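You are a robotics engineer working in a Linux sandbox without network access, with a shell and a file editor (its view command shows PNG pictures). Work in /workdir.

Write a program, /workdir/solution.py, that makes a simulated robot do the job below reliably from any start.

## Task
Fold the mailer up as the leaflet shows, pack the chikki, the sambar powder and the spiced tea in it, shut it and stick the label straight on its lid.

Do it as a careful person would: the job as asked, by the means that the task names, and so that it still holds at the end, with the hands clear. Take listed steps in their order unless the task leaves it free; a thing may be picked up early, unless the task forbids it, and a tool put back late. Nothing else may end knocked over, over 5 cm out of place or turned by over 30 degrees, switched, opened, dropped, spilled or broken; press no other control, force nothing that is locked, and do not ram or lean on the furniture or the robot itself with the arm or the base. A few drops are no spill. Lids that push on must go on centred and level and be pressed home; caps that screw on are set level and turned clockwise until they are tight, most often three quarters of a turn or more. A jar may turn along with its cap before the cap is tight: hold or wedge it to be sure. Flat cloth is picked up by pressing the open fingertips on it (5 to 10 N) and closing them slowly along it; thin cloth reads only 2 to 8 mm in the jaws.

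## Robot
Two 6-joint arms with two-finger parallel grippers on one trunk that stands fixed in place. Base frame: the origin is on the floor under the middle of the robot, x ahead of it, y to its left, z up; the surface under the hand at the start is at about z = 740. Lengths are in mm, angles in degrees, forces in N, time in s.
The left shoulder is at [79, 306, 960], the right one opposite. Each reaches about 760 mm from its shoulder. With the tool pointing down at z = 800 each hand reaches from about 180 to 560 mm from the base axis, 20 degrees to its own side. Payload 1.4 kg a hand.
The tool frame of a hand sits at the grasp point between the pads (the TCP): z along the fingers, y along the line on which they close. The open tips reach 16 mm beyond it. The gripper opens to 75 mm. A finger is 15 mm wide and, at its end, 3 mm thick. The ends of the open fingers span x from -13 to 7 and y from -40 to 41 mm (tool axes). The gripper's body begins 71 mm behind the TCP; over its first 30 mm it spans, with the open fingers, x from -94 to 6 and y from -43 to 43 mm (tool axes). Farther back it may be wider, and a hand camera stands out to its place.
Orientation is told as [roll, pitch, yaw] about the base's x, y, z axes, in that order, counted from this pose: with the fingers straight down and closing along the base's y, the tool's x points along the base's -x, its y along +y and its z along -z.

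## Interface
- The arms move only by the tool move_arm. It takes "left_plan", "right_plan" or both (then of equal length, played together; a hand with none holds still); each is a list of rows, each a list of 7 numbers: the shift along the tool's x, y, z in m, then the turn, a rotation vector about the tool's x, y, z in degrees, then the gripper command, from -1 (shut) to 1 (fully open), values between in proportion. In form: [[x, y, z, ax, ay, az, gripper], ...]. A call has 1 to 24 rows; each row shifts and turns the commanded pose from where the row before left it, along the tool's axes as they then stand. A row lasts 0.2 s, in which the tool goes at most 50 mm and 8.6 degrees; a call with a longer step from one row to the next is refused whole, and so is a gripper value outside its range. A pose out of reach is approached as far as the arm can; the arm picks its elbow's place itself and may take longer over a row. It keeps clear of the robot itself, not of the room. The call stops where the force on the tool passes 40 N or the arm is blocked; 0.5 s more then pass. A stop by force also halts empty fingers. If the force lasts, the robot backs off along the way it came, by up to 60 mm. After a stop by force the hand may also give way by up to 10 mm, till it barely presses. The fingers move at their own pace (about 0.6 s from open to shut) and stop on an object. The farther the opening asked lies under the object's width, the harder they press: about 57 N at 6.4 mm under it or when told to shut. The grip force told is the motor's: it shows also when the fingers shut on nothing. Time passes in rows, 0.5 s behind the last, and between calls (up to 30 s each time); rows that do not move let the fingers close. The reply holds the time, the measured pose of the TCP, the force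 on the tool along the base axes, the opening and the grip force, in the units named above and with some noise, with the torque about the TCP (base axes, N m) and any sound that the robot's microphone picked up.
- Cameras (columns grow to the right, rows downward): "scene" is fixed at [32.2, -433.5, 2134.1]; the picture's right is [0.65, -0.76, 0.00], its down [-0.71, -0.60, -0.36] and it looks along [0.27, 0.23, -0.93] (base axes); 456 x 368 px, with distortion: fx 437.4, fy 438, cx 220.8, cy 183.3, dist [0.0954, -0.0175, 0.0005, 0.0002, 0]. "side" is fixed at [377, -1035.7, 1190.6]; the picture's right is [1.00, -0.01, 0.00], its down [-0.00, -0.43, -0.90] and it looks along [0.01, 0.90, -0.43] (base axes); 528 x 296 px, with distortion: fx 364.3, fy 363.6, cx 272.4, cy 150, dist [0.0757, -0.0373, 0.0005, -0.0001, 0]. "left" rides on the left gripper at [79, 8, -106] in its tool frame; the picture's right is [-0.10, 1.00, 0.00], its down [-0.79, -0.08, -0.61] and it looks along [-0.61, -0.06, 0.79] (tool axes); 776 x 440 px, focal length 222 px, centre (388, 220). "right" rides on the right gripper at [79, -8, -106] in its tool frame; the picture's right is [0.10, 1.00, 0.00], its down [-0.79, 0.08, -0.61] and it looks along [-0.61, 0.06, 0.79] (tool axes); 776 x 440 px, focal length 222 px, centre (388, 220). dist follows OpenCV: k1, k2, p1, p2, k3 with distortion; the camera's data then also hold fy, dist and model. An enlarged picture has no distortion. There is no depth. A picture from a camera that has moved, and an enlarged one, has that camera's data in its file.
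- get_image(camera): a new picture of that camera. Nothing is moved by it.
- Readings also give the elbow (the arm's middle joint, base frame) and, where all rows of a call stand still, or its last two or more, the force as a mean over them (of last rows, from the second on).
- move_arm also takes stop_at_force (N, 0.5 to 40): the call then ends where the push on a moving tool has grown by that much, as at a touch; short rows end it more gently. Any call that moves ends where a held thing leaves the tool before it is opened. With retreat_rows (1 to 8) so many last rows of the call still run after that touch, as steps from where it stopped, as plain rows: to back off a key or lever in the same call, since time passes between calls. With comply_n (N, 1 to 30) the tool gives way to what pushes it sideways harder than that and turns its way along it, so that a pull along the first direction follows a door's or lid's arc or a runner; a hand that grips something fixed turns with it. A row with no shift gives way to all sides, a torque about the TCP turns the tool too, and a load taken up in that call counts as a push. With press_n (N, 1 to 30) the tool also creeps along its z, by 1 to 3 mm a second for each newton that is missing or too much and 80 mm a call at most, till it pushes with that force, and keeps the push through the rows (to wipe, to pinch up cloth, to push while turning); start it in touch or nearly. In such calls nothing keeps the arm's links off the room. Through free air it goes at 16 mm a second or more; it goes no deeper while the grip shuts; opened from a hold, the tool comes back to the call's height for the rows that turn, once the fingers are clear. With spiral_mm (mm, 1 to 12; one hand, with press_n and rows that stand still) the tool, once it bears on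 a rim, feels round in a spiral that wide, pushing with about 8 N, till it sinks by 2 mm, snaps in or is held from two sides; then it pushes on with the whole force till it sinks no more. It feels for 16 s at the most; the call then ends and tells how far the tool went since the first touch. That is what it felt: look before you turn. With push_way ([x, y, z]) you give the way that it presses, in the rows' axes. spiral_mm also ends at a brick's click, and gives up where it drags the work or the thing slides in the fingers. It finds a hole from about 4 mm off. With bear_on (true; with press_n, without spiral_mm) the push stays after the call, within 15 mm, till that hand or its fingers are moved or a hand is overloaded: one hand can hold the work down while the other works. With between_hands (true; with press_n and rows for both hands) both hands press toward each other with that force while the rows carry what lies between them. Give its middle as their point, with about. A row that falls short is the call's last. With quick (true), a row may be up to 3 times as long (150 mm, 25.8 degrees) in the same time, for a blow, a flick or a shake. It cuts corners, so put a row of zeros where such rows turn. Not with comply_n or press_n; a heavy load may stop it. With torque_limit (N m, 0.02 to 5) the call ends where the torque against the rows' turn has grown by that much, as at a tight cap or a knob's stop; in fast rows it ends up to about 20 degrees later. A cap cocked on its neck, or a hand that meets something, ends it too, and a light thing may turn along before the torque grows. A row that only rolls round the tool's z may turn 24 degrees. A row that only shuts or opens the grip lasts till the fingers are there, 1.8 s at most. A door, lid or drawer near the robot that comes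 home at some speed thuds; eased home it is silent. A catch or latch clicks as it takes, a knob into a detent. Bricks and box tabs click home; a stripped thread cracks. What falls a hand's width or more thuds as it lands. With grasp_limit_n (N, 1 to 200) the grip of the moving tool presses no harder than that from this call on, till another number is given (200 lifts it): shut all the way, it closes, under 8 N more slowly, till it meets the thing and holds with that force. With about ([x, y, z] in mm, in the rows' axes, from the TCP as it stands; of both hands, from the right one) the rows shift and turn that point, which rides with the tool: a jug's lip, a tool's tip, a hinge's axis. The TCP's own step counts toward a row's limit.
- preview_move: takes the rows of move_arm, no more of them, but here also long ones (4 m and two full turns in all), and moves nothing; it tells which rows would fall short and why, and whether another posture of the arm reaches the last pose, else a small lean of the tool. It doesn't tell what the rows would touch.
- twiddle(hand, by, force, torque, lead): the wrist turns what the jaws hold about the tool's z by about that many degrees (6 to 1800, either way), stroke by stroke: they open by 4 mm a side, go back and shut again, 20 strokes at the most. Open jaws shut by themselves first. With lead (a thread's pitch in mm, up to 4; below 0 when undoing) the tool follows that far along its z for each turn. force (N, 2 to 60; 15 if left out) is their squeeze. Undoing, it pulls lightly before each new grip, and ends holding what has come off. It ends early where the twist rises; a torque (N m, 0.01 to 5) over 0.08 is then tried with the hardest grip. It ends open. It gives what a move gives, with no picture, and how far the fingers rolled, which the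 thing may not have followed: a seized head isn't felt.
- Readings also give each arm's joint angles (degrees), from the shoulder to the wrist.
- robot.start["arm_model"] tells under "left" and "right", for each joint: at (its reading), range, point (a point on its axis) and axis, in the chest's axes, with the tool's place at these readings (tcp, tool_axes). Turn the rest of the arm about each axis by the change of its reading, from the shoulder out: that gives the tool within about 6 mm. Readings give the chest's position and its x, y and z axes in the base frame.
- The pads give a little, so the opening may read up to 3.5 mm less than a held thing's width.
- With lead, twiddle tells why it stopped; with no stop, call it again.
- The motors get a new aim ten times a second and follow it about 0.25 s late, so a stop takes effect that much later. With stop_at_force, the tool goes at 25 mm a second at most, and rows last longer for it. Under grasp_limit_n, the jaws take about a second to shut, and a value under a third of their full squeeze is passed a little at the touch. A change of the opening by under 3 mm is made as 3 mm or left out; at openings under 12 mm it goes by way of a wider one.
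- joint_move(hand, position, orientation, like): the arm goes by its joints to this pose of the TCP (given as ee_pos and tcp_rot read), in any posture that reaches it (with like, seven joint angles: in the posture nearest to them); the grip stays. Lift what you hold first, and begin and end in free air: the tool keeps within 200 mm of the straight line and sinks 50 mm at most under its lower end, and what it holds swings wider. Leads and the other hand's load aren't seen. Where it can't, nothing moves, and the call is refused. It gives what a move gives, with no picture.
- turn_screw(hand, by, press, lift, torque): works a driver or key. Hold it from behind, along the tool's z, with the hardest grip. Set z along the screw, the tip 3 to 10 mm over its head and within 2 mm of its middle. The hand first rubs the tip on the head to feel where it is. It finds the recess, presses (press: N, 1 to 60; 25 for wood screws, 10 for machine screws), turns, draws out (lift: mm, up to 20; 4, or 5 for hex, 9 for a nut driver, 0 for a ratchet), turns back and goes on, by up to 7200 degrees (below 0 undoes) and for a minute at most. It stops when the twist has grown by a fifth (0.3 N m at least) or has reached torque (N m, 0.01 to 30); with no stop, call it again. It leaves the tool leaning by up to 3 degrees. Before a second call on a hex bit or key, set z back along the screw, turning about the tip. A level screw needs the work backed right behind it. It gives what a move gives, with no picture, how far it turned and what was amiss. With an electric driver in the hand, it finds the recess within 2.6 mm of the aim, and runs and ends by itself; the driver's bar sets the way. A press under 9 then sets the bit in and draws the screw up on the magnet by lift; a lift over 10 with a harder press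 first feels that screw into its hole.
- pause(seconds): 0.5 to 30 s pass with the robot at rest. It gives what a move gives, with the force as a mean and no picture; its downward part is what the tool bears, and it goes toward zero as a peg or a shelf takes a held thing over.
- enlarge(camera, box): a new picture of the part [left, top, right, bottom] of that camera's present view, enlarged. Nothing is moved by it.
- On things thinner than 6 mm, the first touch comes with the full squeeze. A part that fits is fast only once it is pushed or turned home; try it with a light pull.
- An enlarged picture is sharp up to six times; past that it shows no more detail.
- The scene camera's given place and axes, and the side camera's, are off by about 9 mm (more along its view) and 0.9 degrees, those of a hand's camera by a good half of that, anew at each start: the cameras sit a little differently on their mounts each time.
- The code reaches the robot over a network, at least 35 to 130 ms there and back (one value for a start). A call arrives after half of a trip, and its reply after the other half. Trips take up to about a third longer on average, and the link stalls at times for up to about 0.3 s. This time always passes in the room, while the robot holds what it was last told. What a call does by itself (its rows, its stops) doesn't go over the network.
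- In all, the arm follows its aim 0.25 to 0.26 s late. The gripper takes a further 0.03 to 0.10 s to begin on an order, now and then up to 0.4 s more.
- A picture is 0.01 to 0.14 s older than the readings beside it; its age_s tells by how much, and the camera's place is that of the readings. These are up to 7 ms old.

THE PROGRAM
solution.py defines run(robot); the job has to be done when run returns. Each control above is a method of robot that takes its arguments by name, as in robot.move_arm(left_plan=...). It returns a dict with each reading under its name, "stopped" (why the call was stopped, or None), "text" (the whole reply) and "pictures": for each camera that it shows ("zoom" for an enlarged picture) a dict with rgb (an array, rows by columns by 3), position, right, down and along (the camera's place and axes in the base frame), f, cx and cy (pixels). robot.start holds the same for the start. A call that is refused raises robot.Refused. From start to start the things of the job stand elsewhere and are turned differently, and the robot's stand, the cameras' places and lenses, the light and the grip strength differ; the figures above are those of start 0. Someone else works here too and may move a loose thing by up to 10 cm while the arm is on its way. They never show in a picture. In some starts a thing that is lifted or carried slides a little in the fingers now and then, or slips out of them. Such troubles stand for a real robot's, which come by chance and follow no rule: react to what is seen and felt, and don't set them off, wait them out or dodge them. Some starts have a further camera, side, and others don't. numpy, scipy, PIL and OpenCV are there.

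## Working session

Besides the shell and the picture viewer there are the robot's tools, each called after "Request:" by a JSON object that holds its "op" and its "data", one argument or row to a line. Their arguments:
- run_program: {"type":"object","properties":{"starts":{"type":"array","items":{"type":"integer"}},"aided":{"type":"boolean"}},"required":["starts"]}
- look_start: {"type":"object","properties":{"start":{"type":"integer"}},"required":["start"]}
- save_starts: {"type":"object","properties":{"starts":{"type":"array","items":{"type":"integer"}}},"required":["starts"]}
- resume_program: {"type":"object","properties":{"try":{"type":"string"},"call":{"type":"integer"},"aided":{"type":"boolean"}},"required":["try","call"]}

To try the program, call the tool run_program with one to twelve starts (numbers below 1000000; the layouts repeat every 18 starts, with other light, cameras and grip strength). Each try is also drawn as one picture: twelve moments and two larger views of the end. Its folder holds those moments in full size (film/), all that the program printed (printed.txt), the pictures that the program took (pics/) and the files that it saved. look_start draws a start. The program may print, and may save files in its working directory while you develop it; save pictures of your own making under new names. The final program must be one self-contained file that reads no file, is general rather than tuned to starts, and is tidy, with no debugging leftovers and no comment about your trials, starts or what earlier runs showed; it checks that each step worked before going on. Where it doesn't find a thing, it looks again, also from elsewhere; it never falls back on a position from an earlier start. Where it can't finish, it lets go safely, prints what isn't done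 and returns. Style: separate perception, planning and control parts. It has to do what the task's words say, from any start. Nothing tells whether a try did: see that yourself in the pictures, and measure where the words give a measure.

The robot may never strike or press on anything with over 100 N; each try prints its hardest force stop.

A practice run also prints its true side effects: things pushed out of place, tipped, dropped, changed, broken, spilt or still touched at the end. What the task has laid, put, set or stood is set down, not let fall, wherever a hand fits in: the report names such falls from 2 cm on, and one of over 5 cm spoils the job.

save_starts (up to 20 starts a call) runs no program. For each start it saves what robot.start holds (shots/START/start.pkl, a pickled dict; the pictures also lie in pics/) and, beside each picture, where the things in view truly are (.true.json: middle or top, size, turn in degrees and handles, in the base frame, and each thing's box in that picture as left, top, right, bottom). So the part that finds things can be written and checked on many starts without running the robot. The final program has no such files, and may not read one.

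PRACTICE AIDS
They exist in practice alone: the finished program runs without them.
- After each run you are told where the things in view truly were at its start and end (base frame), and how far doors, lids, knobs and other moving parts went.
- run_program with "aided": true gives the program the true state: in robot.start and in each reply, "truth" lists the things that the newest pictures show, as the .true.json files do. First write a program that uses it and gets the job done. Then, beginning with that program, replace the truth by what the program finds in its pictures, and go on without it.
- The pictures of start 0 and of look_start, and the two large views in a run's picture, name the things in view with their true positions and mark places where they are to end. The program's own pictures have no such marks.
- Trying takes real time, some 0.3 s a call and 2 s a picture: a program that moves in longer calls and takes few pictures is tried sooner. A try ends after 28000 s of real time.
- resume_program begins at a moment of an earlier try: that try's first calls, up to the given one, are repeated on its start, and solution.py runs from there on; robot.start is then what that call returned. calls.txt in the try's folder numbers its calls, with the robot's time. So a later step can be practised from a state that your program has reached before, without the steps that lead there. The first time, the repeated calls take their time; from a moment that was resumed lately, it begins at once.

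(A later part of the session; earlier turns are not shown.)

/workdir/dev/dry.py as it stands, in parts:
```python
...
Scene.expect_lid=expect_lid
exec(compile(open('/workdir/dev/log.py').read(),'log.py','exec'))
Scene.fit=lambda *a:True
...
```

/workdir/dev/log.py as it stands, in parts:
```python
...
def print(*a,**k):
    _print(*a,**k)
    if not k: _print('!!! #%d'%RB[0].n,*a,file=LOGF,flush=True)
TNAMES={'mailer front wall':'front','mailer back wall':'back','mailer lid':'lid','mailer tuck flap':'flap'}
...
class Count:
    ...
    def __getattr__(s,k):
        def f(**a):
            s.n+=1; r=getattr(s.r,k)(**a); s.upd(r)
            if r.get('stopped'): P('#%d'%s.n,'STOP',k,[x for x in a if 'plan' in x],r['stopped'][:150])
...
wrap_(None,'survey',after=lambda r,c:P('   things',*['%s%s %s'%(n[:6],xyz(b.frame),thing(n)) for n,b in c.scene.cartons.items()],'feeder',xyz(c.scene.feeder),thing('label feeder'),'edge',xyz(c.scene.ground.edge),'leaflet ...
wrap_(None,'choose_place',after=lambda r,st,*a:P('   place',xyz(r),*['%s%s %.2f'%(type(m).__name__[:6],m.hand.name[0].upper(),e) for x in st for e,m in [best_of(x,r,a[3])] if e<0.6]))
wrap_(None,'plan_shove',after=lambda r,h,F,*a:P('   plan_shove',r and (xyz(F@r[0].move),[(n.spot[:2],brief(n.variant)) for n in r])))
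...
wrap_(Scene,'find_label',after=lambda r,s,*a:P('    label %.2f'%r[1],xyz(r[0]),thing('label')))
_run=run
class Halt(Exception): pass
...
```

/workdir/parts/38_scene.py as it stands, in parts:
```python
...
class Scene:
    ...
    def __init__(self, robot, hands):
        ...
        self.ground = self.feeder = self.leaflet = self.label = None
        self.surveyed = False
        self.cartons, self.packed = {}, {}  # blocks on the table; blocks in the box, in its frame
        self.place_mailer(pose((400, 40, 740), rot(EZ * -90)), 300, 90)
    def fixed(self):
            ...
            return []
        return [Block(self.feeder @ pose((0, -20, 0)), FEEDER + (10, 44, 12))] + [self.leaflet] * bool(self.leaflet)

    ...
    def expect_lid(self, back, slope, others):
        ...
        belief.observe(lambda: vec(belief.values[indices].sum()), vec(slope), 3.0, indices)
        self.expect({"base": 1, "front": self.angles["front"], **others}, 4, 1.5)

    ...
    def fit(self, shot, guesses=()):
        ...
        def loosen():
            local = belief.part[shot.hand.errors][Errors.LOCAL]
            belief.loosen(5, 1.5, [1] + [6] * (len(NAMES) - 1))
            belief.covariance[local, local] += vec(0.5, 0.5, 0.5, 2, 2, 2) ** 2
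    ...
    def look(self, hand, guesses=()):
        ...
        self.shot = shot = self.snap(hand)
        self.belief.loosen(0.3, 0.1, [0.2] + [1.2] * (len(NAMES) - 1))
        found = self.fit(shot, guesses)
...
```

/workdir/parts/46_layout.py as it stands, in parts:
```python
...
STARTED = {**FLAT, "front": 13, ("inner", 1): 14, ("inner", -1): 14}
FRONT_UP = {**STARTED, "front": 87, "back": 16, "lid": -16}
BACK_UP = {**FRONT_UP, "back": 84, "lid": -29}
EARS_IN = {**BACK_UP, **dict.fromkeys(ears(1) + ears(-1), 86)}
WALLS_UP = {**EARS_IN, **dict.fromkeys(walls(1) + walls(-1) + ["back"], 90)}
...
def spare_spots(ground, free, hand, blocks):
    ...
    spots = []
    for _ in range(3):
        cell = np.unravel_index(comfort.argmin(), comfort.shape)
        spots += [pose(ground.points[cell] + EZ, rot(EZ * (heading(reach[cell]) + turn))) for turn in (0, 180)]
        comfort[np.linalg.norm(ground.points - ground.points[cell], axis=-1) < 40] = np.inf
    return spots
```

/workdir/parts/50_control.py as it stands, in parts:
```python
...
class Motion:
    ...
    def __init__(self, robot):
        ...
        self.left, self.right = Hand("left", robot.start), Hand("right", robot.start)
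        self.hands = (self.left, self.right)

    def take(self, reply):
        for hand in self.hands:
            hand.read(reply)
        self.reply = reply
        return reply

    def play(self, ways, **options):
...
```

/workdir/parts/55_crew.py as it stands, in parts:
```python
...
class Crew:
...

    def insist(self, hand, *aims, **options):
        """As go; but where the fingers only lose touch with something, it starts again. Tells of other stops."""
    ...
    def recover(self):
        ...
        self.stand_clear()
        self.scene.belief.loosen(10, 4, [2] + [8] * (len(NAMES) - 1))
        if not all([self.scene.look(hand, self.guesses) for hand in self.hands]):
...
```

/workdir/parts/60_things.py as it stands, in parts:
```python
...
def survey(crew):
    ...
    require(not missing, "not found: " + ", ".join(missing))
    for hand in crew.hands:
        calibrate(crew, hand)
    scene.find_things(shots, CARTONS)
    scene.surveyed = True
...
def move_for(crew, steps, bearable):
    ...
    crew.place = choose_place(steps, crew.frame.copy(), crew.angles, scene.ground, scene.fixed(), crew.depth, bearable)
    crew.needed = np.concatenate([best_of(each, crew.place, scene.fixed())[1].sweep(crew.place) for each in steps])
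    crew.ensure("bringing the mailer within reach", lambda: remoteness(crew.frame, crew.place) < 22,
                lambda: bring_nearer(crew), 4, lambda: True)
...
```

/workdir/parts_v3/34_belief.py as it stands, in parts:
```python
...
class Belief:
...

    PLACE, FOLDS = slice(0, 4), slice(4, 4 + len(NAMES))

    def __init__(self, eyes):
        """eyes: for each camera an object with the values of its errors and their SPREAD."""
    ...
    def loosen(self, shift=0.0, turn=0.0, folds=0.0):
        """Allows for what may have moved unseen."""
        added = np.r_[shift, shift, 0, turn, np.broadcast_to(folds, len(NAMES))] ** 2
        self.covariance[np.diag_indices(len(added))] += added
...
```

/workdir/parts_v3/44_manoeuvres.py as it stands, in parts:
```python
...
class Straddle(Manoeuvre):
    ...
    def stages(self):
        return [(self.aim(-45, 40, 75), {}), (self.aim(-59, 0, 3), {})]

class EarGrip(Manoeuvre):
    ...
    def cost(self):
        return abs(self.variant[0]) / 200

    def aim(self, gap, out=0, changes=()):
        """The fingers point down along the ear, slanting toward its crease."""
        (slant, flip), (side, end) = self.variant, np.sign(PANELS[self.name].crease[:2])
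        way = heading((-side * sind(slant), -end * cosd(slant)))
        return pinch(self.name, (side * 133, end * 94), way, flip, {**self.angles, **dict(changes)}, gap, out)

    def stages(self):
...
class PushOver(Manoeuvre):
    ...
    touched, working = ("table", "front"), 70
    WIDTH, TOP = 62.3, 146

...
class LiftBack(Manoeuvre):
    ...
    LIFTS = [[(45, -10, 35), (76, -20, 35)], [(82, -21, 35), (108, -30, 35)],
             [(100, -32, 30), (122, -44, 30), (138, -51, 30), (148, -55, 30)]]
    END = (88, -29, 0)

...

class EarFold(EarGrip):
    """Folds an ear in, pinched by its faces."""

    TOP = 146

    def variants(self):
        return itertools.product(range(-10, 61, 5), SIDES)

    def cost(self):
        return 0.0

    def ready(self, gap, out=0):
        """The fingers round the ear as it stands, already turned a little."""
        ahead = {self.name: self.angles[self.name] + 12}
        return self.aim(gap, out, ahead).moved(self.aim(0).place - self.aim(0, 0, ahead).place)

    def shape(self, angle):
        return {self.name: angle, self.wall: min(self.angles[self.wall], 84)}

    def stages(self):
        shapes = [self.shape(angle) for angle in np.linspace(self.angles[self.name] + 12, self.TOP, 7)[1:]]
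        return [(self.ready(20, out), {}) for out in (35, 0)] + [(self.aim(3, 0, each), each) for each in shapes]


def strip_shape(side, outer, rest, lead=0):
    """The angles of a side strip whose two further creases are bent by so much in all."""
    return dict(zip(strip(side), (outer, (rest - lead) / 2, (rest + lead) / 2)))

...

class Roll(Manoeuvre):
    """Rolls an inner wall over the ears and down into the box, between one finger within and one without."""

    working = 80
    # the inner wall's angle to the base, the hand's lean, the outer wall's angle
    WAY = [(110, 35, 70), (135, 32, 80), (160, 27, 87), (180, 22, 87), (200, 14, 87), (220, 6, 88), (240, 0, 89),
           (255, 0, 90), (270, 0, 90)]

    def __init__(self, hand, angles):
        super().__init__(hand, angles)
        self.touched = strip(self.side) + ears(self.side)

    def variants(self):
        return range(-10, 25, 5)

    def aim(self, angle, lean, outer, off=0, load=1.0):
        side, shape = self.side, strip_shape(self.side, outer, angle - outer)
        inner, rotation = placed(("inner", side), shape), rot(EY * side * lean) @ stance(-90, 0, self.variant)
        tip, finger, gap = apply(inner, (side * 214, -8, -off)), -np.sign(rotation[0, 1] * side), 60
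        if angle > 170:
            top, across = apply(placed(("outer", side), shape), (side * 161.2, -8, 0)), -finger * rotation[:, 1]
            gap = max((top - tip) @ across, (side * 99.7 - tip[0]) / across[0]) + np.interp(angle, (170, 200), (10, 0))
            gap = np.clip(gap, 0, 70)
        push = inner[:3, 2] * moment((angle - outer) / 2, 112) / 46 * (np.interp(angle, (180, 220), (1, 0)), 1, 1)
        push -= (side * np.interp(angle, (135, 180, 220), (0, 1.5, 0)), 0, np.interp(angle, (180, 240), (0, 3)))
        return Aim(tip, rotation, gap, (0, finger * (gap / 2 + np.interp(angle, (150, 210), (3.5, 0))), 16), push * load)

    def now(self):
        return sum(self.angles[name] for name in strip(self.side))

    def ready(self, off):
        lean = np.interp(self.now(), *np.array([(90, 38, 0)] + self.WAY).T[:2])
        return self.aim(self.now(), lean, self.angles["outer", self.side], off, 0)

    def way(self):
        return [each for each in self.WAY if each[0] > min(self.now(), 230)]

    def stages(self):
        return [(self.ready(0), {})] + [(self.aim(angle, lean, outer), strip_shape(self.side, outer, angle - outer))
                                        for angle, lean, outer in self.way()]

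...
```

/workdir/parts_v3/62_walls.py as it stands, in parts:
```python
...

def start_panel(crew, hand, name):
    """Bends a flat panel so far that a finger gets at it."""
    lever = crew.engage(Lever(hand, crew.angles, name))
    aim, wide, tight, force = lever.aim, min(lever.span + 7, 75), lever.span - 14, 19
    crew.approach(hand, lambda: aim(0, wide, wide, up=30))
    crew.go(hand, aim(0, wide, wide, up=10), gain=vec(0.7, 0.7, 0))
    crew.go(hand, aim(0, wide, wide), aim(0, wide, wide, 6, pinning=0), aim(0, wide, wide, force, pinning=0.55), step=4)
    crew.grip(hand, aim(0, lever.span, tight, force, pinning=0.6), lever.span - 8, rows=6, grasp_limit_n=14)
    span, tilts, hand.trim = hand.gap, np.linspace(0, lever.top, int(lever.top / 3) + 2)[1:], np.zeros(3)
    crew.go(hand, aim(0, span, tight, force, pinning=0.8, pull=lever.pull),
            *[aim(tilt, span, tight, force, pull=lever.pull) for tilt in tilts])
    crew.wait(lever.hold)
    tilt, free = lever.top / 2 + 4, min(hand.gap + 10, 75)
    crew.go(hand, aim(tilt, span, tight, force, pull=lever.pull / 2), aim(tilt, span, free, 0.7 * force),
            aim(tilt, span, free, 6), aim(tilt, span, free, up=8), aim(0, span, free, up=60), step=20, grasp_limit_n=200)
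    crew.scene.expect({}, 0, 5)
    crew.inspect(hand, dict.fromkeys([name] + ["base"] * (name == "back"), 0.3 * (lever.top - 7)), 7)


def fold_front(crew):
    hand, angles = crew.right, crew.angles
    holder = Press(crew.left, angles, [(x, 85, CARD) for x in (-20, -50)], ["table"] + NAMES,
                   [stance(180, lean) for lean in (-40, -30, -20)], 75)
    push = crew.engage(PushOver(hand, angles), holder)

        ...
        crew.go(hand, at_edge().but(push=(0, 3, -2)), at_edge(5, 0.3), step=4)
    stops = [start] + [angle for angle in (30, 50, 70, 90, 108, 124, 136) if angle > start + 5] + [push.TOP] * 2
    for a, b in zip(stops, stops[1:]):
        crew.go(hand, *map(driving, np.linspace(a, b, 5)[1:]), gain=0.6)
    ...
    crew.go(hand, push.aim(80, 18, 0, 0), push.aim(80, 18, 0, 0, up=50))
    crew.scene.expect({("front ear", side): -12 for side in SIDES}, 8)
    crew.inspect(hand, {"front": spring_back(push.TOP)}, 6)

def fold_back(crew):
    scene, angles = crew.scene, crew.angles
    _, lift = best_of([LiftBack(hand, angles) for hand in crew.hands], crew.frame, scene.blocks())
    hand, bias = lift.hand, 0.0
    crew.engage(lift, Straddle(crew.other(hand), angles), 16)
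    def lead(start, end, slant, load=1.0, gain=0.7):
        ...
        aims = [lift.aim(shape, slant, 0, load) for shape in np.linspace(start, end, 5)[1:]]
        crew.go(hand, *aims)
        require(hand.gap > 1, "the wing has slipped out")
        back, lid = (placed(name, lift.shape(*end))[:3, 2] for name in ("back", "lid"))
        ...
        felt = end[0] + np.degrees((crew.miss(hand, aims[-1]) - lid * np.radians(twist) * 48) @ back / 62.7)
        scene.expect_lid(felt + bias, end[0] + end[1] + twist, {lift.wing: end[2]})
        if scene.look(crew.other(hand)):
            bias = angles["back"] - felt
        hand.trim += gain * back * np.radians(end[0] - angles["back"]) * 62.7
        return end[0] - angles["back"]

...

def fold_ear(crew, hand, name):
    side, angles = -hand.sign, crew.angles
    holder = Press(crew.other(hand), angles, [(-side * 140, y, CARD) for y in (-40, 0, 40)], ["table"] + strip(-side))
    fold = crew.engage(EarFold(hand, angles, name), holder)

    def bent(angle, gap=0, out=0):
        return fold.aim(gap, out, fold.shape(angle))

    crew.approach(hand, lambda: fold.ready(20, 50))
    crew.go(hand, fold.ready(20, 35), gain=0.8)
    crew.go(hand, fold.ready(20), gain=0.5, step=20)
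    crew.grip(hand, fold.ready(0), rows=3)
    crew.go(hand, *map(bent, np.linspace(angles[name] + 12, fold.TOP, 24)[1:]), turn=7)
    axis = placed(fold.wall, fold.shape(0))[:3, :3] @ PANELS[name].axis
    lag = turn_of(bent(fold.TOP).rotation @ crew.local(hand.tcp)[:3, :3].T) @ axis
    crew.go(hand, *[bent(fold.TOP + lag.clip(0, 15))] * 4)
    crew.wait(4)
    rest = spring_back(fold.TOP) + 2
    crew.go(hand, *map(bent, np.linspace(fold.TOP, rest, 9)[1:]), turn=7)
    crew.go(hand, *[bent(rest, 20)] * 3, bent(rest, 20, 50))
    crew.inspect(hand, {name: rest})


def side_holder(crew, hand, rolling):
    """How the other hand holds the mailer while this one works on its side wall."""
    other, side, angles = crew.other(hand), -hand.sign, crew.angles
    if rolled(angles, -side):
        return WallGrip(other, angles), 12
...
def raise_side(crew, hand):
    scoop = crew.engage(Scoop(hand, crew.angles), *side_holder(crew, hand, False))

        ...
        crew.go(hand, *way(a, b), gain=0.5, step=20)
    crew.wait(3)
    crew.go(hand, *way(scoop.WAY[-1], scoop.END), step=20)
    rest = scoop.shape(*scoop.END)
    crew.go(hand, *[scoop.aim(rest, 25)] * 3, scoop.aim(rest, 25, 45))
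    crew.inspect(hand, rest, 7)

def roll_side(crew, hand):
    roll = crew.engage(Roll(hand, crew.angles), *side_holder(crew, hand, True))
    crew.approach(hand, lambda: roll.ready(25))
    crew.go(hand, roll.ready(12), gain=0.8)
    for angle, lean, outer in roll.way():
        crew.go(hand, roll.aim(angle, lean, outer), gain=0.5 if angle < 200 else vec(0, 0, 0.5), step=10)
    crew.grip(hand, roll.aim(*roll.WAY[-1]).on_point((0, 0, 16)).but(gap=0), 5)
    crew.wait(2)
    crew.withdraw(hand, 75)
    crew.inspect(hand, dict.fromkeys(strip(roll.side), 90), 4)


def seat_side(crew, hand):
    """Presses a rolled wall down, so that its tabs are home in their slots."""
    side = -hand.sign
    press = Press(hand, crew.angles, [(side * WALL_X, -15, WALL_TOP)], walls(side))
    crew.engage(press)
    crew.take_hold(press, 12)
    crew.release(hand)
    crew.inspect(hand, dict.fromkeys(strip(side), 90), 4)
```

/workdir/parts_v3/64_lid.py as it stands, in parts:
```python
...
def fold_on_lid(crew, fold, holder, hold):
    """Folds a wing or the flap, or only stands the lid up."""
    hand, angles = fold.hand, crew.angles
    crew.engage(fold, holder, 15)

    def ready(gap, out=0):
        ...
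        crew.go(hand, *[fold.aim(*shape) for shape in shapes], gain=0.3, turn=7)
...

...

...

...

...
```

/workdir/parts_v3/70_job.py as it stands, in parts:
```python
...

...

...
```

```bash
cd /workdir && cat > /tmp/e.py <<'EOF'
exec(open('/workdir/dev/ed.py').read())
sub('60','''    crew.needed = np.concatenate([best_of(each, crew.place, scene.fixed())[1].sweep(crew.place) for each in steps])
''','''    sweeps = [best_of(each, crew.place, scene.fixed())[1].sweep(crew.place) for each in steps]
    crew.needed = np.concatenate(sweeps + [crew.needed] * (len(steps) == 1))
''')
# ears
sub('44','''        (slant, flip), (side, end) = self.variant, np.sign(PANELS[self.name].crease[:2])
        way = heading((-side * sind(slant), -end * cosd(slant)))
        return pinch(self.name, (side * 133, end * 94), way, flip, {**self.angles, **dict(changes)}, gap, out)
''','''        (slant, flip, *_), (side, end) = self.variant, np.sign(PANELS[self.name].crease[:2])
        spot, way = (side * (133 + max(slant, 0) / 8), end * 94.5), heading((-side * sind(slant), -end * cosd(slant)))
        return pinch(self.name, spot, way, flip, {**self.angles, **dict(changes)}, gap, out)
''')
sub('44','return abs(self.variant[0]) / 200\n\n    def aim(self, gap, out=0, changes','return abs(self.variant[0]) / 200\n\n    def aim(self, gap, out=0, changes')
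between('44','class EarFold(','def strip_shape','''class EarFold(EarGrip):
    """Folds an ear in, pinched by its faces, as far as the hand has room to."""

    def variants(self):
        return itertools.product(range(-10, 66, 5), SIDES, (144, 122))

    def cost(self):
        return (144 - self.variant[2]) / 60

    def start(self):
        """The angle that the shutting fingers turn the ear to; the more they slant, the nearer the wing is."""
        return max(self.angles[self.name], 0) + 12 + max(self.variant[0], 0) / 4

    def ready(self, gap, out=0):
        ahead = {self.name: self.start()}
        return self.aim(gap, out, ahead).moved(self.aim(0).place - self.aim(0, 0, ahead).place)

    def shape(self, angle):
        return {self.name: angle, self.wall: min(self.angles[self.wall], 84)}

    def stages(self):
        shapes = [self.shape(angle) for angle in (45, 65, 85, 105, 122, 133, 144)
                  if self.start() < angle <= self.variant[2]]
        return [(self.ready(26, out), {}) for out in (35, 0)] + [(self.aim(3, 0, each), each) for each in shapes]


''')
between('44','class Roll(','# ====','''class Roll(Manoeuvre):
    """Rolls an inner wall over the ears and down into the box, between one finger within and one without."""

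    working = 80
    # how far the two inner creases are bent together, the hand's lean, the outer wall's angle
    WAY = [(40, 35, 70), (55, 32, 80), (73, 27, 87), (93, 22, 87), (113, 14, 87), (132, 6, 88), (151, 0, 89)]

    def __init__(self, hand, angles):
        super().__init__(hand, angles)
        self.touched = strip(self.side) + ears(self.side)

    def variants(self):
        return range(-10, 25, 5)

    def cost(self):
        return abs(self.variant - 5) / 100

    def aim(self, rest, lean, outer, off=0, load=1.0):
        side, shape = self.side, strip_shape(self.side, outer, rest)
        inner, rotation = placed(("inner", side), shape), rot(EY * side * lean) @ stance(-90, 0, self.variant)
        tip, finger, gap = apply(inner, (side * 214, -8, -off)), -np.sign(rotation[0, 1] * side), 60
        if rest > 83:
            top, across = apply(placed(("outer", side), shape), (side * 161.2, -8, 0)), -finger * rotation[:, 1]
            gap = max((top - tip) @ across, (side * 99.7 - tip[0]) / across[0]) + np.interp(rest, (83, 113), (10, 0))
            gap = np.clip(gap + off / 2, 0, 72)
        push = inner[:3, 2] * moment(rest / 2, 112) / 46 * (np.interp(rest, (93, 132), (1, 0)), 1, 1)
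        push -= (side * np.interp(rest, (55, 93, 132), (0, 1.5, 0)), 0, np.interp(rest, (93, 151), (0, 3)))
        return Aim(tip, rotation, gap, (0, finger * (gap / 2 + np.interp(rest, (65, 123), (3.5, 0))), 16), push * load)

    def now(self):
        outer, top, inner = (self.angles[name] for name in strip(self.side))
        return min(top + inner, 145), outer

    def lean(self, rest, outer):
        """A wall that has sprung out after rolling is hooked, and needs more lean till it stands again."""
        return min(np.interp(rest, *np.array([(20, 38, 0)] + self.WAY).T[:2]) + (87 - outer) * step(rest, 50, 80), 50)

    def ready(self, off):
        rest, outer = self.now()
        return self.aim(rest, self.lean(rest, outer), outer, off, 0)

    def way(self):
        rest, _ = self.now()
        return [(rest, self.lean(rest, 87), 87)] * bool(rest > 60) + [each for each in self.WAY if each[0] > rest + 5]

    def home(self, height, force=0):
        """The shut fingers round the upright wall, their tips so high."""
        return Aim((self.side * WALL_X, -8, height), stance(-90, 0, self.variant), 0, push=-EZ * force)

    def stages(self):
        return [(self.ready(0), {}), (self.home(15).but(gap=9), strip_shape(self.side, 90, 180))] + [
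            (self.aim(rest, lean, outer), strip_shape(self.side, outer, rest)) for rest, lean, outer in self.way()]


''')
sub('44','''        return [(self.ready(0), {}), (self.home(15).but(gap=9), strip_shape(self.side, 90, 180))] + [
            (self.aim(rest, lean, outer), strip_shape(self.side, outer, rest)) for rest, lean, outer in self.way()]
''','''        way = [(self.aim(rest, lean, outer), strip_shape(self.side, outer, rest)) for rest, lean, outer in self.way()]
        return [(self.ready(0), {}), *way, (self.home(15).but(gap=9), strip_shape(self.side, 90, 180))]
''')
sub('44','WIDTH, TOP = 62.3, 146','WIDTH, TOP = 62.3, 142')
sub('44','[(100, -32, 30), (122, -44, 30), (138, -51, 30), (148, -55, 30)]]','[(100, -32, 30), (122, -44, 30), (138, -51, 30)]]')
sub('44','END = (88, -29, 0)','END = (82, -27, 0)')

sub('50','''        self.hands = (self.left, self.right)

    def take(self, reply):
        for hand in self.hands:
            hand.read(reply)
''','''        self.hands = (self.left, self.right)
        self.reply, self.clicks = robot.start, 0

    def take(self, reply):
        for hand in self.hands:
            hand.read(reply)
        self.clicks += sum(line.count("click") for line in reply["text"].splitlines() if "heard" in line)
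''')

between('62','def start_panel','def fold_front','''def start_panel(crew, hand, name):
    """Bends a flat panel so far that a finger gets at it."""
    lever = crew.engage(make_room(crew, Lever(hand, crew.angles, name)))
    aim, wide, tight, force = lever.aim, min(lever.span + 7, 75), lever.span - 14, 19
    crew.approach(hand, lambda: aim(0, wide, wide, up=30))
    crew.go(hand, aim(0, wide, wide, up=10), gain=vec(0.7, 0.7, 0))
    crew.go(hand, aim(0, wide, wide), aim(0, wide, wide, 6, pinning=0), aim(0, wide, wide, force, pinning=0.55), step=4)
    crew.grip(hand, aim(0, lever.span, tight, force, pinning=0.6), lever.span - 8, rows=6, grasp_limit_n=14)
    span, tilts, hand.trim = hand.gap, np.linspace(0, lever.top, int(lever.top / 3) + 2)[1:], np.zeros(3)
    shares = np.interp(tilts, (30, 45), (1, 0.85))
    way = [aim(tilt, span, tight, force * share, pull=lever.pull * share) for tilt, share in zip(tilts, shares)]
    crew.strain(hand, aim(0, span, tight, force, pinning=0.8, pull=lever.pull), *way)
    crew.wait(lever.hold)
    tilt, free = lever.top / 2 + 4, min(hand.gap + 10, 75)
    crew.go(hand, aim(tilt, span, tight, force, pull=lever.pull / 2), aim(tilt, span, free, 0.7 * force),
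            aim(tilt, span, free, 6), step=20, may_stop=True)
    crew.insist(hand, aim(tilt, span, free, up=8), aim(0, span, free, up=60), step=20)
    expected = dict.fromkeys([name] + ["base"] * (name == "back"), 0.3 * (lever.top - 7))
    crew.scene.expect({lever.panel.parent: 0} if name[0] == "inner" else {}, 1, 5)
    crew.inspect(hand, expected, 7, crew.short_of(expected))


''')
sub('62','push = crew.engage(PushOver(hand, angles), holder)','push = crew.engage(make_room(crew, PushOver(hand, angles)), holder)')
sub('62','''    stops = [start] + [angle for angle in (30, 50, 70, 90, 108, 124, 136) if angle > start + 5] + [push.TOP] * 2
''','''    stops = [start] + [angle for angle in (30, 50, 70, 90, 108, 122, 133) if angle > start + 5] + [push.TOP] * 2
''')
sub('62','''{("front ear", side): -12 for side in SIDES}, 8)
    crew.inspect(hand, {"front": spring_back(push.TOP)}, 6)''','''{("front ear", side): -4 for side in SIDES}, 7)
    expected = {"front": spring_back(push.TOP)}
    crew.inspect(hand, expected, 6, crew.short_of(expected))''')
sub('62','''    _, lift = best_of([LiftBack(hand, angles) for hand in crew.hands], crew.frame, scene.blocks())
''','''    lift = make_room(crew, *[LiftBack(hand, angles) for hand in crew.hands])
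''')
sub('62','''        crew.go(hand, *aims)
        require(hand.gap > 1, "the wing has slipped out")''','''        blocked = crew.strain(hand, *aims)
        require(hand.gap > 1, "the wing has slipped out")
        if blocked:
            return 0''')
sub('62','''        scene.expect_lid(felt + bias, end[0] + end[1] + twist, {lift.wing: end[2]})''','''        scene.expect_lid(felt + bias, end[0] + end[1] + twist, {lift.wing: end[2], "front": 93, "base": 0})''')
sub('38','self.expect({"base": 1, "front": self.angles["front"], **others}, 4, 1.5)','self.expect(others, 4, 1.5)')
sub('62','''        hand.trim += gain * back * np.radians(end[0] - angles["back"]) * 62.7
''','''        hand.trim = (hand.trim + gain * back * np.radians(end[0] - angles["back"]) * 62.7).clip(-18, 18)
''')
sub('62','''    for _ in range(3):
        short = lead(now, now, slant) if abs(short) > 2 else short
    crew.wait(5)
    crew.ease_off(hand, *[lift.aim(each[:3], slant, 0, each[3]) for each in np.linspace((*now, 1), (*lift.END, 0), 8)])
    crew.go(hand, *[lift.aim(lift.END, slant, 30, 0)] * 2, lift.aim(lift.END, slant, 30, 0, 50))
    scene.expect({lift.wing: 10}, 8)
    crew.inspect(hand, {"back": lift.END[0] - 6, "lid": lift.END[1]})
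''','''    if short > 3:
        lead(now, now, slant)
    crew.wait(5)
    way = np.linspace((*now, 1), (*lift.END, 0), 8)[1:]
    crew.ease_off(hand, *[lift.aim(each[:3], slant, 0, each[3]) for each in way])
    crew.insist(hand, *[lift.aim(lift.END, slant, 34, 0)] * 3, lift.aim(lift.END, slant, 34, 0, 50))
    scene.expect({lift.wing: 10, "front": crew.before["front"]}, 6)
    crew.inspect(hand, {"back": lift.END[0] - 4, "lid": lift.END[1]})
''')
between('62','def fold_ear','def side_holder','''def fold_ear(crew, hand, name):
    side, angles = -hand.sign, crew.angles
    holder = Press(crew.other(hand), angles, [(-side * 140, y, CARD) for y in (-40, 0, 40)], ["table"] + strip(-side))
    fold = crew.engage(make_room(crew, EarFold(hand, angles, name)), holder)
    top = fold.variant[2]

    def bent(angle, gap=0, out=0):
        return fold.aim(gap, out, fold.shape(angle))

    crew.approach(hand, lambda: fold.ready(26, 50))
    crew.go(hand, fold.ready(26, 35), gain=0.8)
    crew.go(hand, fold.ready(26), gain=0.5, step=20)
    crew.grip(hand, fold.ready(0), rows=3)
    crew.go(hand, *map(bent, np.linspace(fold.start(), top, 22)[1:]), turn=7)
    require(hand.gap > 1, "the ear has slipped out")
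    axis = placed(fold.wall, fold.shape(0))[:3, :3] @ PANELS[name].axis
    lag = turn_of(bent(top).rotation @ crew.local(hand.tcp)[:3, :3].T) @ axis
    if np.linalg.norm(crew.miss(hand, bent(top))) < 8:
        crew.go(hand, *[bent(top + lag.clip(0, 6))] * 3)
    crew.wait(4)
    rest = spring_back(top) + 2
    crew.go(hand, *map(bent, np.linspace(top, rest, 9)[1:]), turn=7)
    crew.insist(hand, *[bent(rest, 22)] * 3, bent(rest, 22, 50))
    crew.inspect(hand, {name: rest}, 5)


''')
sub('62','scoop = crew.engage(Scoop(hand, crew.angles), *side','scoop = crew.engage(make_room(crew, Scoop(hand, crew.angles)), *side')
sub('62','''    crew.wait(3)
    crew.go(hand, *way(scoop.WAY[-1], scoop.END), step=20)
    rest = scoop.shape(*scoop.END)
    crew.go(hand, *[scoop''','''    require(hand.gap > 1, "the wall has slipped out")
    crew.wait(3)
    crew.go(hand, *way(scoop.WAY[-1], scoop.END), step=20)
    rest = scoop.shape(*scoop.END)
    crew.insist(hand, *[scoop''')
between('62','def roll_side',None,'''def roll_side(crew, hand):
    """The fingers end round the wall, gripping it lightly, and slide down it: that draws the tabs into their slots."""
    roll = crew.engage(make_room(crew, Roll(hand, crew.angles)), *side_holder(crew, hand, True))
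    crew.approach(hand, lambda: roll.ready(25))
    crew.go(hand, roll.ready(12), gain=0.8)
    for rest, lean, outer in roll.way():
        stop = crew.insist(hand, roll.aim(rest, lean, outer), gain=0.5 if rest < 110 else vec(0, 0, 0.5), step=10)
        require(not stop, stop)
    crew.insist(hand, roll.home(28, 2), *[roll.home(28, 2)] * 6, step=4, grasp_limit_n=SQUEEZE)
    require(5 < hand.gap < 14, "the wall isn't between the fingers")
    crew.insist(hand, roll.home(28, SLIDE), roll.home(14, SLIDE), step=3)
    crew.wait(2)
    crew.withdraw(hand, 80)
    sprung = dict(zip(strip(roll.side), (51, 38, 65)))
    crew.inspect(hand, dict.fromkeys(strip(roll.side), 90), 4, [sprung])


def seat_side(crew, hand, force):
    """Presses a rolled wall down, so that its tabs click home."""
    side = -hand.sign
    press = Press(hand, crew.angles, [(side * WALL_X, -10, WALL_TOP)], walls(side))
    crew.engage(press)
    crew.take_hold(press, force)
    crew.release(hand)
    crew.inspect(hand, dict.fromkeys(strip(side), 90), 4)


SQUEEZE, SLIDE = 7, 15
''')
sub('55','''    def insist(self''','''    def strain(self, hand, *aims):
        """As go; but it is no trouble if the arm can't give all of the push. Tells whether it couldn't."""
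        stop = self.go(hand, *aims, may_stop=True)
        require(not stop or "blocked" in stop, stop)
        return bool(stop)

    def insist(self''')

# lid
sub('64','''    hand, angles = fold.hand, crew.angles
    crew.engage(fold, holder, 15)
''','''    hand, angles = fold.hand, crew.angles
    crew.engage(fold, holder, 15)
''')
sub('64','''    crew.wait(hold)
''','''    require(hand.gap > 1, "the card has slipped out")
    crew.wait(hold)
''')
sub('64','crew.go(hand, fold.aim(lid, rest), *[fold','crew.insist(hand, fold.aim(lid, rest), *[fold')
sub('64','_, fold = best_of([LidRaise(hand, crew.angles) for hand in crew.hands], crew.frame, crew.scene.blocks())','fold = make_room(crew, *[LidRaise(hand, crew.angles) for hand in crew.hands])')
sub('64','''    fold_on_lid(crew, LidFold(hand, crew.angles, ("wing", -hand.sign)), load_holder(crew, crew.other(hand)), 2)''','''    fold = make_room(crew, LidFold(hand, crew.angles, ("wing", -hand.sign)))
    fold_on_lid(crew, fold, load_holder(crew, crew.other(hand)), 2)''')
sub('64','fold_on_lid(crew, LidFold(crew.right, crew.angles, "flap"), wall','fold_on_lid(crew, make_room(crew, LidFold(crew.right, crew.angles, "flap")), wall')
sub('64','crew.engage(WingRoll(hand, crew.angles), load','crew.engage(make_room(crew, WingRoll(hand, crew.angles)), load')
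sub('64','crew.inspect(hand, {roll.wing: 91}, 6)','crew.inspect(hand, {roll.wing: 91}, 6, crew.short_of({roll.wing: 91}))')
sub('64','crew.engage(Shut(hand, crew.angles), wall','crew.engage(make_room(crew, Shut(hand, crew.angles)), wall')
sub('64','crew.inspect(hand, {"lid": 88}, 6)','crew.inspect(hand, {"lid": 88}, 6, crew.short_of({"lid": 88}))')

between('70','def fold(crew','def find_everything','''def fold(crew, what, name, wanted, enough, action, *arguments):
    """Repeats an action till a crease stands at the wanted angle."""
    crew.ensure(what, lambda: crew.angles[name] > wanted, lambda: action(crew, *arguments), 3,
                lambda: crew.angles[name] > enough)


''')
sub('70','move_for(crew, foresee_walls(*crew.hands), 95)','move_for(crew, foresee_walls(*crew.hands), 0.1)')
sub('70','move_for(crew, foresee_lid(*crew.hands, crew.angles), 50)','crew.depth = 50\n    move_for(crew, foresee_lid(*crew.hands, crew.angles), 0.1)')
sub('70','"front", 80, 70,','"front", 76, 68,')
sub('70','"back", 66, 56,','"back", 62, 54,')
sub('70','name, 74, 64,','name, 62, 54,')
sub('70','''    for hand in crew.hands:
        crew.attempt("seating a side wall", lambda: seat_side(crew, hand))
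''','''    for force, hand in itertools.product((13, 22), crew.hands):
        if crew.motion.clicks < 4:
            crew.attempt("seating a side wall", lambda: seat_side(crew, hand, force))
''')
sub('46','FRONT_UP = {**STARTED, "front": 87,','FRONT_UP = {**STARTED, "front": 84,')
sub('46','BACK_UP = {**FRONT_UP, "back": 84, "lid": -29}','BACK_UP = {**FRONT_UP, "back": 78, "lid": -27}')
sub('46','dict.fromkeys(ears(1) + ears(-1), 86)','dict.fromkeys(ears(1) + ears(-1), 80)')

# dev log
L='dev/log.py'
sub(L,'''    _print(*a,**k)
    if not k: _print('!!! #%d'%RB[0].n,*a,file=LOGF,flush=True)''','''    if k: return _print(*a,**k)
    _print('!!! #%d'%RB[0].n,*a,file=LOGF,flush=True); NT[0]+=1
    if NT[0]>MAXT: raise Halt()
NT=[0]; MAXT=6; MAXCLOCK=1500
class Halt(BaseException): pass''')
sub(L,"            s.n+=1; r=getattr","            if s.clock>MAXCLOCK: raise Halt()\n            s.n+=1; r=getattr")
sub(L,"lambda r,st,*a:P('   place',xyz(r),*","lambda r,st,*a:remoteness(r,a[0])>1 and P('   place',xyz(r),*")
between(L,'_run=run',None,'''class Pk(pickle.Pickler):
    def persistent_id(s,o):
        if isinstance(o,type) and globals().get(o.__name__) is o and o.__module__==Crew.__module__: return 'C'+o.__name__
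        if o is RB[0]: return 'robot'
        if isinstance(o,Shot) or (isinstance(o,dict) and 'left_ee_pos' in o): return 'none'
        if isinstance(o,tuple) and len(o)==3 and isinstance(o[0],list) and isinstance(o[1],np.ndarray) and isinstance(o[2],list): return 'none'
        if isinstance(o,Ground) and not s.whole: return 'ground'
def dump(o,f,whole=False):
    with open(f,'wb') as h: p=Pk(h); p.whole=whole; p.dump(o)
def load(f,ground=None):
    u=type('U',(pickle.Unpickler,),{'persistent_load':lambda s,i:{'robot':RB[0],'none':None,'ground':ground}[i] if i[0]!='C' else globals()[i[1:]]})
    return u(open(f,'rb')).load()
def restore(run,n):
    c=load('/workdir/runs/%s/ck_%d.pkl'%(run,n),load('/workdir/runs/%s/ck_ground.pkl'%run)); b=c.scene.belief
    for eye,part in b.part.items(): eye.values=b.values[part[0]:part[-1]+1]
    CREW[0]=c; RB[0].n=n; c.motion.reply=RB[0].start; return c
def checkpoint(c,*a,**k):
    import os
    if c.scene.surveyed:
        if not os.path.exists('ck_ground.pkl'): dump(c.scene.ground,'ck_ground.pkl',True)
        dump(c,'ck_%d.pkl'%RB[0].n)
for n_ in 'move_carton shove drag start_panel fold_front fold_back fold_ear raise_side roll_side seat_side raise_lid fold_wing fold_flap roll_wing shut_lid stick_label'.split(): wrap_(None,n_,before=checkpoint)
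_run=run; RESUME=None; TWEAK=lambda robot:None
def run(robot):
    RB[0]=Count(robot); TWEAK(robot); pickle.dump({k:v for k,v in robot.start.items()},open('start.pkl','wb'))
    if STOP_AFTER:
        for k in list(STEPS)[STOP_AFTER:]: del STEPS[k]
    try:
        if RESUME: RESUME[2](restore(*RESUME[:2]))
        else: _run(RB[0])
    except Halt: P('HALT')
    except Exception: P('CRASH',traceback.format_exc()[-1200:])
    P('END #%d t%.0f cpu%.0f'%(RB[0].n,RB[0].clock,time.process_time()),shape(),thing('label'),*[thing(x) for x in CARTONS])
    pickle.dump(DATA,open('data.pkl','wb'))
''')
EOF
python3 /tmp/e.py && ./build.sh dev/log.py && cat dev/dry.py | head -60; grep -n "keep_place\|TOP\b" parts/*.py | grep -v WALL_TOP
```

```text
import sys,os,glob
S=int(sys.argv[1]); os.makedirs('/workdir/viz/dry%d'%S,exist_ok=True); os.chdir('/workdir/viz/dry%d'%S)
for f in sorted(glob.glob('/workdir/parts/*.py')): exec(compile(open(f).read(),f,'exec'))
import pickle
START=pickle.load(open('/workdir/shots/10/start.pkl','rb')); w=pickle.load(open('/workdir/dev/W.pkl','rb'))[S]
class Fake:
    class Refused(Exception): pass
    def __init__(s):
        s.start=START; s.T={h:read_pose(START[h+'_ee_pos'],START[h+'_tcp_rot']) for h in('left','right')}; s.g={'left':75,'right':75}; s.t=0
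    def reply(s):
        r={'stopped':None,'text':'','clock':s.t}
        for h,T in s.T.items():
            g=s.g[h]; c=CREW[0]; hand=c.left if h=='left' else c.right
            r.update({h+'_ee_pos':T[:3,3],h+'_tcp_rot':told_angles(T),h+'_wrist_force':[0,0,0],h+'_finger_gap':max(g,2.1) if hand.load is None or not c.carry else c.carry.size[1]})
        return r
    def move_arm(s,left_plan=None,right_plan=None,**k):
        for h,p in (('left',left_plan),('right',right_plan)):
            for row in p or []:
                assert np.linalg.norm(row[:3])<=0.05 and np.linalg.norm(row[3:6])<=8.6 and len(p)<=24
                s.T[h]=s.T[h]@nudge(np.r_[np.array(row[:3])*1000,row[3:6]]); s.g[h]=(row[6]+1)*37.5
        s.t+=0.2*len(left_plan or right_plan)+0.6; return s.reply()
    def pause(s,seconds): s.t+=seconds; return s.reply()
    def joint_move(s,**k): return s.reply()
class FS:
    def colours(s): return None
_req=require
def require(c,t):
    if t and ('shut on nothing' in t or 'slipped' in t): return
    _req(c,t)
Scene.snap=lambda s,h:FS()
def look(s,h,g=()): s.shot=FS(); s.belief.covariance*=0; return True
Scene.look=look; Scene.learn_fingertips=lambda *a:None; Scene.sharpen_carton=lambda s,n:True; Scene.find_label=lambda s,F,*a:(F,1)
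def seek(s,*a): s.belief.values[2]=740; s.place_mailer(w['M'],1,1); return True
Scene.seek_mailer=seek
def things(s,*a):
    G=Ground.__new__(Ground); vars(G).update(w['G']); s.ground,s.feeder,s.leaflet=G,w['F'],Block(**w['leaf']); s.cartons.update({n:Block(**c) for n,c in w['C'].items()}); return []
Scene.find_things=things
def fc(s,sg,n,near=None,tumbled=False):
    F=s.frame@PUT[0]; s.cartons[n]=Block(pose((*F[:2,3],740),rot(EZ*heading(F[:,0]))),CARTONS[n]); return True
Scene.find_carton=fc; PUT=[None]
_sd=set_down
def set_down(c,in_box): PUT[0]=c.carry.variant[4]; _sd(c,in_box)
def expect_lid(s,back,slope,o): s.expect({'back':back,'lid':slope-back,**o},1)
Scene.expect_lid=expect_lid
exec(compile(open('/workdir/dev/log.py').read(),'log.py','exec'))
Scene.fit=lambda *a:True
run(Fake())
parts/44_manoeuvres.py:151:    WIDTH, TOP = 62.3, 142
parts/44_manoeuvres.py:175:        return [(self.aim(angle, over), {"front": angle}) for angle, over in ((14, 15), (70, 16), (self.TOP, 18))]
parts/44_manoeuvres.py:393:    working, TOP = 60, 159
parts/44_manoeuvres.py:404:        return [angle for angle in (20, 45, 70, 90, 110, 125, 140) if angle > self.angles[self.wing] + 5] + [self.TOP]
parts/62_walls.py:52:    stops = [start] + [angle for angle in (30, 50, 70, 90, 108, 122, 133) if angle > start + 5] + [push.TOP] * 2
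parts/62_walls.py:56:    crew.ease_off(hand, *[push.aim(90 + (push.TOP - 90) * part, 18, 0, part) for part in np.linspace(1, 0, 5)])
parts/62_walls.py:59:    expected = {"front": spring_back(push.TOP)}
parts/64_lid.py:61:    lid, stops = crew.angles["lid"], [crew.angles[roll.wing]] + roll.way() + [roll.TOP]
parts/64_lid.py:66:    crew.ease_off(hand, roll.aim(roll.shape(roll.TOP, lid)), roll.aim(roll.shape(135, lid), load=0.5),
```

```bash
cd /workdir && grep -n "len(NAMES) - 1" parts/*.py; cat > /tmp/e.py <<'EOF'
exec(open('/workdir/dev/ed.py').read())
sub('38','belief.loosen(5, 1.5, [1] + [6] * (len(NAMES) - 1))','belief.loosen(5, 1.5, 6)')
sub('38','self.belief.loosen(0.3, 0.1, [0.2] + [1.2] * (len(NAMES) - 1))','self.belief.loosen(0.3, 0.1, 1.2)')
sub('55','self.scene.belief.loosen(10, 4, [2] + [8] * (len(NAMES) - 1))','self.scene.belief.loosen(10, 4, 8)')
sub('34','np.broadcast_to(folds, len(NAMES))] ** 2','folds * self.GIVE] ** 2')
sub('34','''slice(4, 4 + len(NAMES))
''','''slice(4, 4 + len(NAMES))
    GIVE = np.array([0.2 if name == "base" or name[0] == "top" else 1 for name in NAMES])  # how readily each moves
''')
sub('dev/dry.py',"or 'slipped' in t","or 'slipped' in t or 'between the' in t")
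EOF
python3 /tmp/e.py; ./build.sh dev/log.py; (time python3 dev/dry.py 4) 2>&1 | tail -4 & (python3 dev/dry.py 14 2>&1 | tail -3); wait; for s in 4 14; do echo "## $s"; grep -h "==\|!!!\|place\|CRASH\|Error\|END\|HALT\|choose.* -\?0\.[0-3]\|plan_shove" viz/dry$s/log.txt | cut -c1-150 | head -70; done
```

```text
parts/38_scene.py:111:            belief.loosen(5, 1.5, [1] + [6] * (len(NAMES) - 1))
parts/38_scene.py:152:        self.belief.loosen(0.3, 0.1, [0.2] + [1.2] * (len(NAMES) - 1))
parts/55_crew.py:283:        self.scene.belief.loosen(10, 4, [2] + [8] * (len(NAMES) - 1))
    START=pickle.load(open('/workdir/shots/10/start.pkl','rb')); w=pickle.load(open('/workdir/dev/W.pkl','rb'))[S]
                                                                   ~~~~~~~~~~~~~~~~~~~~~~~~~~~~~~~~~~~~~~~~~~~~^^^
KeyError: 14

real	1m1.803s
user	1m0.306s
sys	0m1.209s
## 4
== #0 t0 cpu1 survey
== #4 t6 cpu2 calibrate L
== #8 t19 cpu3 calibrate R
   place (350 -10 -90)
   plan_shove ('(350 -10 -90)', [(array([-156. ,   65.5]), 't0>-180,c180'), (array([156. ,  65.5]), 't12>-90,c-39')])
== #12 t33 cpu10 pick_up chikki 
== #17 t40 cpu11 set_down 
== #22 t50 cpu11 pick_up spiced tea 
== #27 t58 cpu12 set_down 
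== #32 t68 cpu12 shove 
== #39 t83 cpu13 start_panel R i+
== #47 t102 cpu13 start_panel L i-
== #55 t121 cpu13 start_panel R front
== #63 t140 cpu14 fold_front
== #82 t173 cpu14 start_panel L back
== #92 t199 cpu14 fold_back
   choose Straddle R -0.10 15 1.1other arm -0.1front
== #119 t252 cpu15 fold_ear R fe+
== #135 t292 cpu19 fold_ear R be+
== #148 t321 cpu21 fold_ear L fe-
== #161 t351 cpu23 fold_ear L be-
== #174 t379 cpu26 raise_side R
== #190 t410 cpu27 roll_side R
== #209 t443 cpu28 raise_side L
== #227 t473 cpu28 roll_side L
== #246 t504 cpu29 seat_side L 
== #252 t521 cpu29 seat_side R 
== #258 t535 cpu30 seat_side L 
== #264 t550 cpu30 seat_side R 
== #270 t566 cpu34 pick_up sambar powder 
== #278 t585 cpu34 set_down 
== #285 t599 cpu35 pick_up chikki 
== #291 t613 cpu35 set_down 
== #297 t624 cpu36 pick_up spiced tea 
== #302 t634 cpu36 set_down 
== #308 t647 cpu37 fold_on_lid LidRaise Press 
== #322 t674 cpu40 fold_on_lid LidFold Press 
== #338 t707 cpu42 roll_wing R
== #355 t741 cpu46 fold_on_lid LidFold Press 
== #372 t781 cpu49 roll_wing L
== #389 t814 cpu54 fold_on_lid LidFold Press 
== #405 t850 cpu56 shut_lid
== #421 t880 cpu57 stick_label
== #421 t880 cpu57 take_label
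   choose Stick R 0.09 (-15,35,-1) 1.8o+ 0.1t0 0.4other arm 1.0flap
== #427 t896 cpu57 lay_label Stick
== #443 t927 cpu61 smooth_label L
END #454 t955 cpu61 E(350 -10 -90) front=83/0 back=90/0 lid=88/0 flap=92/0 fe+=87/0 be+=73/0 w+=91/0 o+=90/0 t+=90/0 i+=90/0 fe-=87/0 be-=73/0 w-=91/0
## 14grep: viz/dry14/log.txt: No such file or directory
```

```bash
cd /workdir && cat > /tmp/e.py <<'EOF'
exec(open('/workdir/dev/ed.py').read())
sub('44','(self.aim(-59, 0, 3), {})]','(self.aim(-59, 0, 3), {"base": 0})]')
sub('38','''        return [Block(self.feeder @ pose((0, -20, 0)), FEEDER + (10, 44, 12))] + [self.leaflet] * bool(self.leaflet)''',
'''        size = FEEDER + (4, 34, 4) + self.label_margin * vec(0.6, 1, 0.8)
        return [Block(self.feeder @ pose((0, -15 - self.label_margin / 2, 0)), size)] + [self.leaflet] * bool(self.leaflet)''')
sub('38','''        self.surveyed = False
''','''        self.surveyed, self.label_margin = False, 10
''')
sub('70','''def label_lid(crew):
''','''def label_lid(crew):
    crew.scene.label_margin = 0
''')
EOF
python3 /tmp/e.py; cat > dev/x_var.py <<'EOF'

def TWEAK(robot):
    global SQUEEZE,SLIDE
    SQUEEZE,SLIDE=((7,15),(11,24))[int(abs(robot.start['left_ee_pos'][0])*10)%2]; P('variant',SQUEEZE,SLIDE)
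EOF
./build.sh dev/log.py dev/x_var.py
```

```text
(no output)
```

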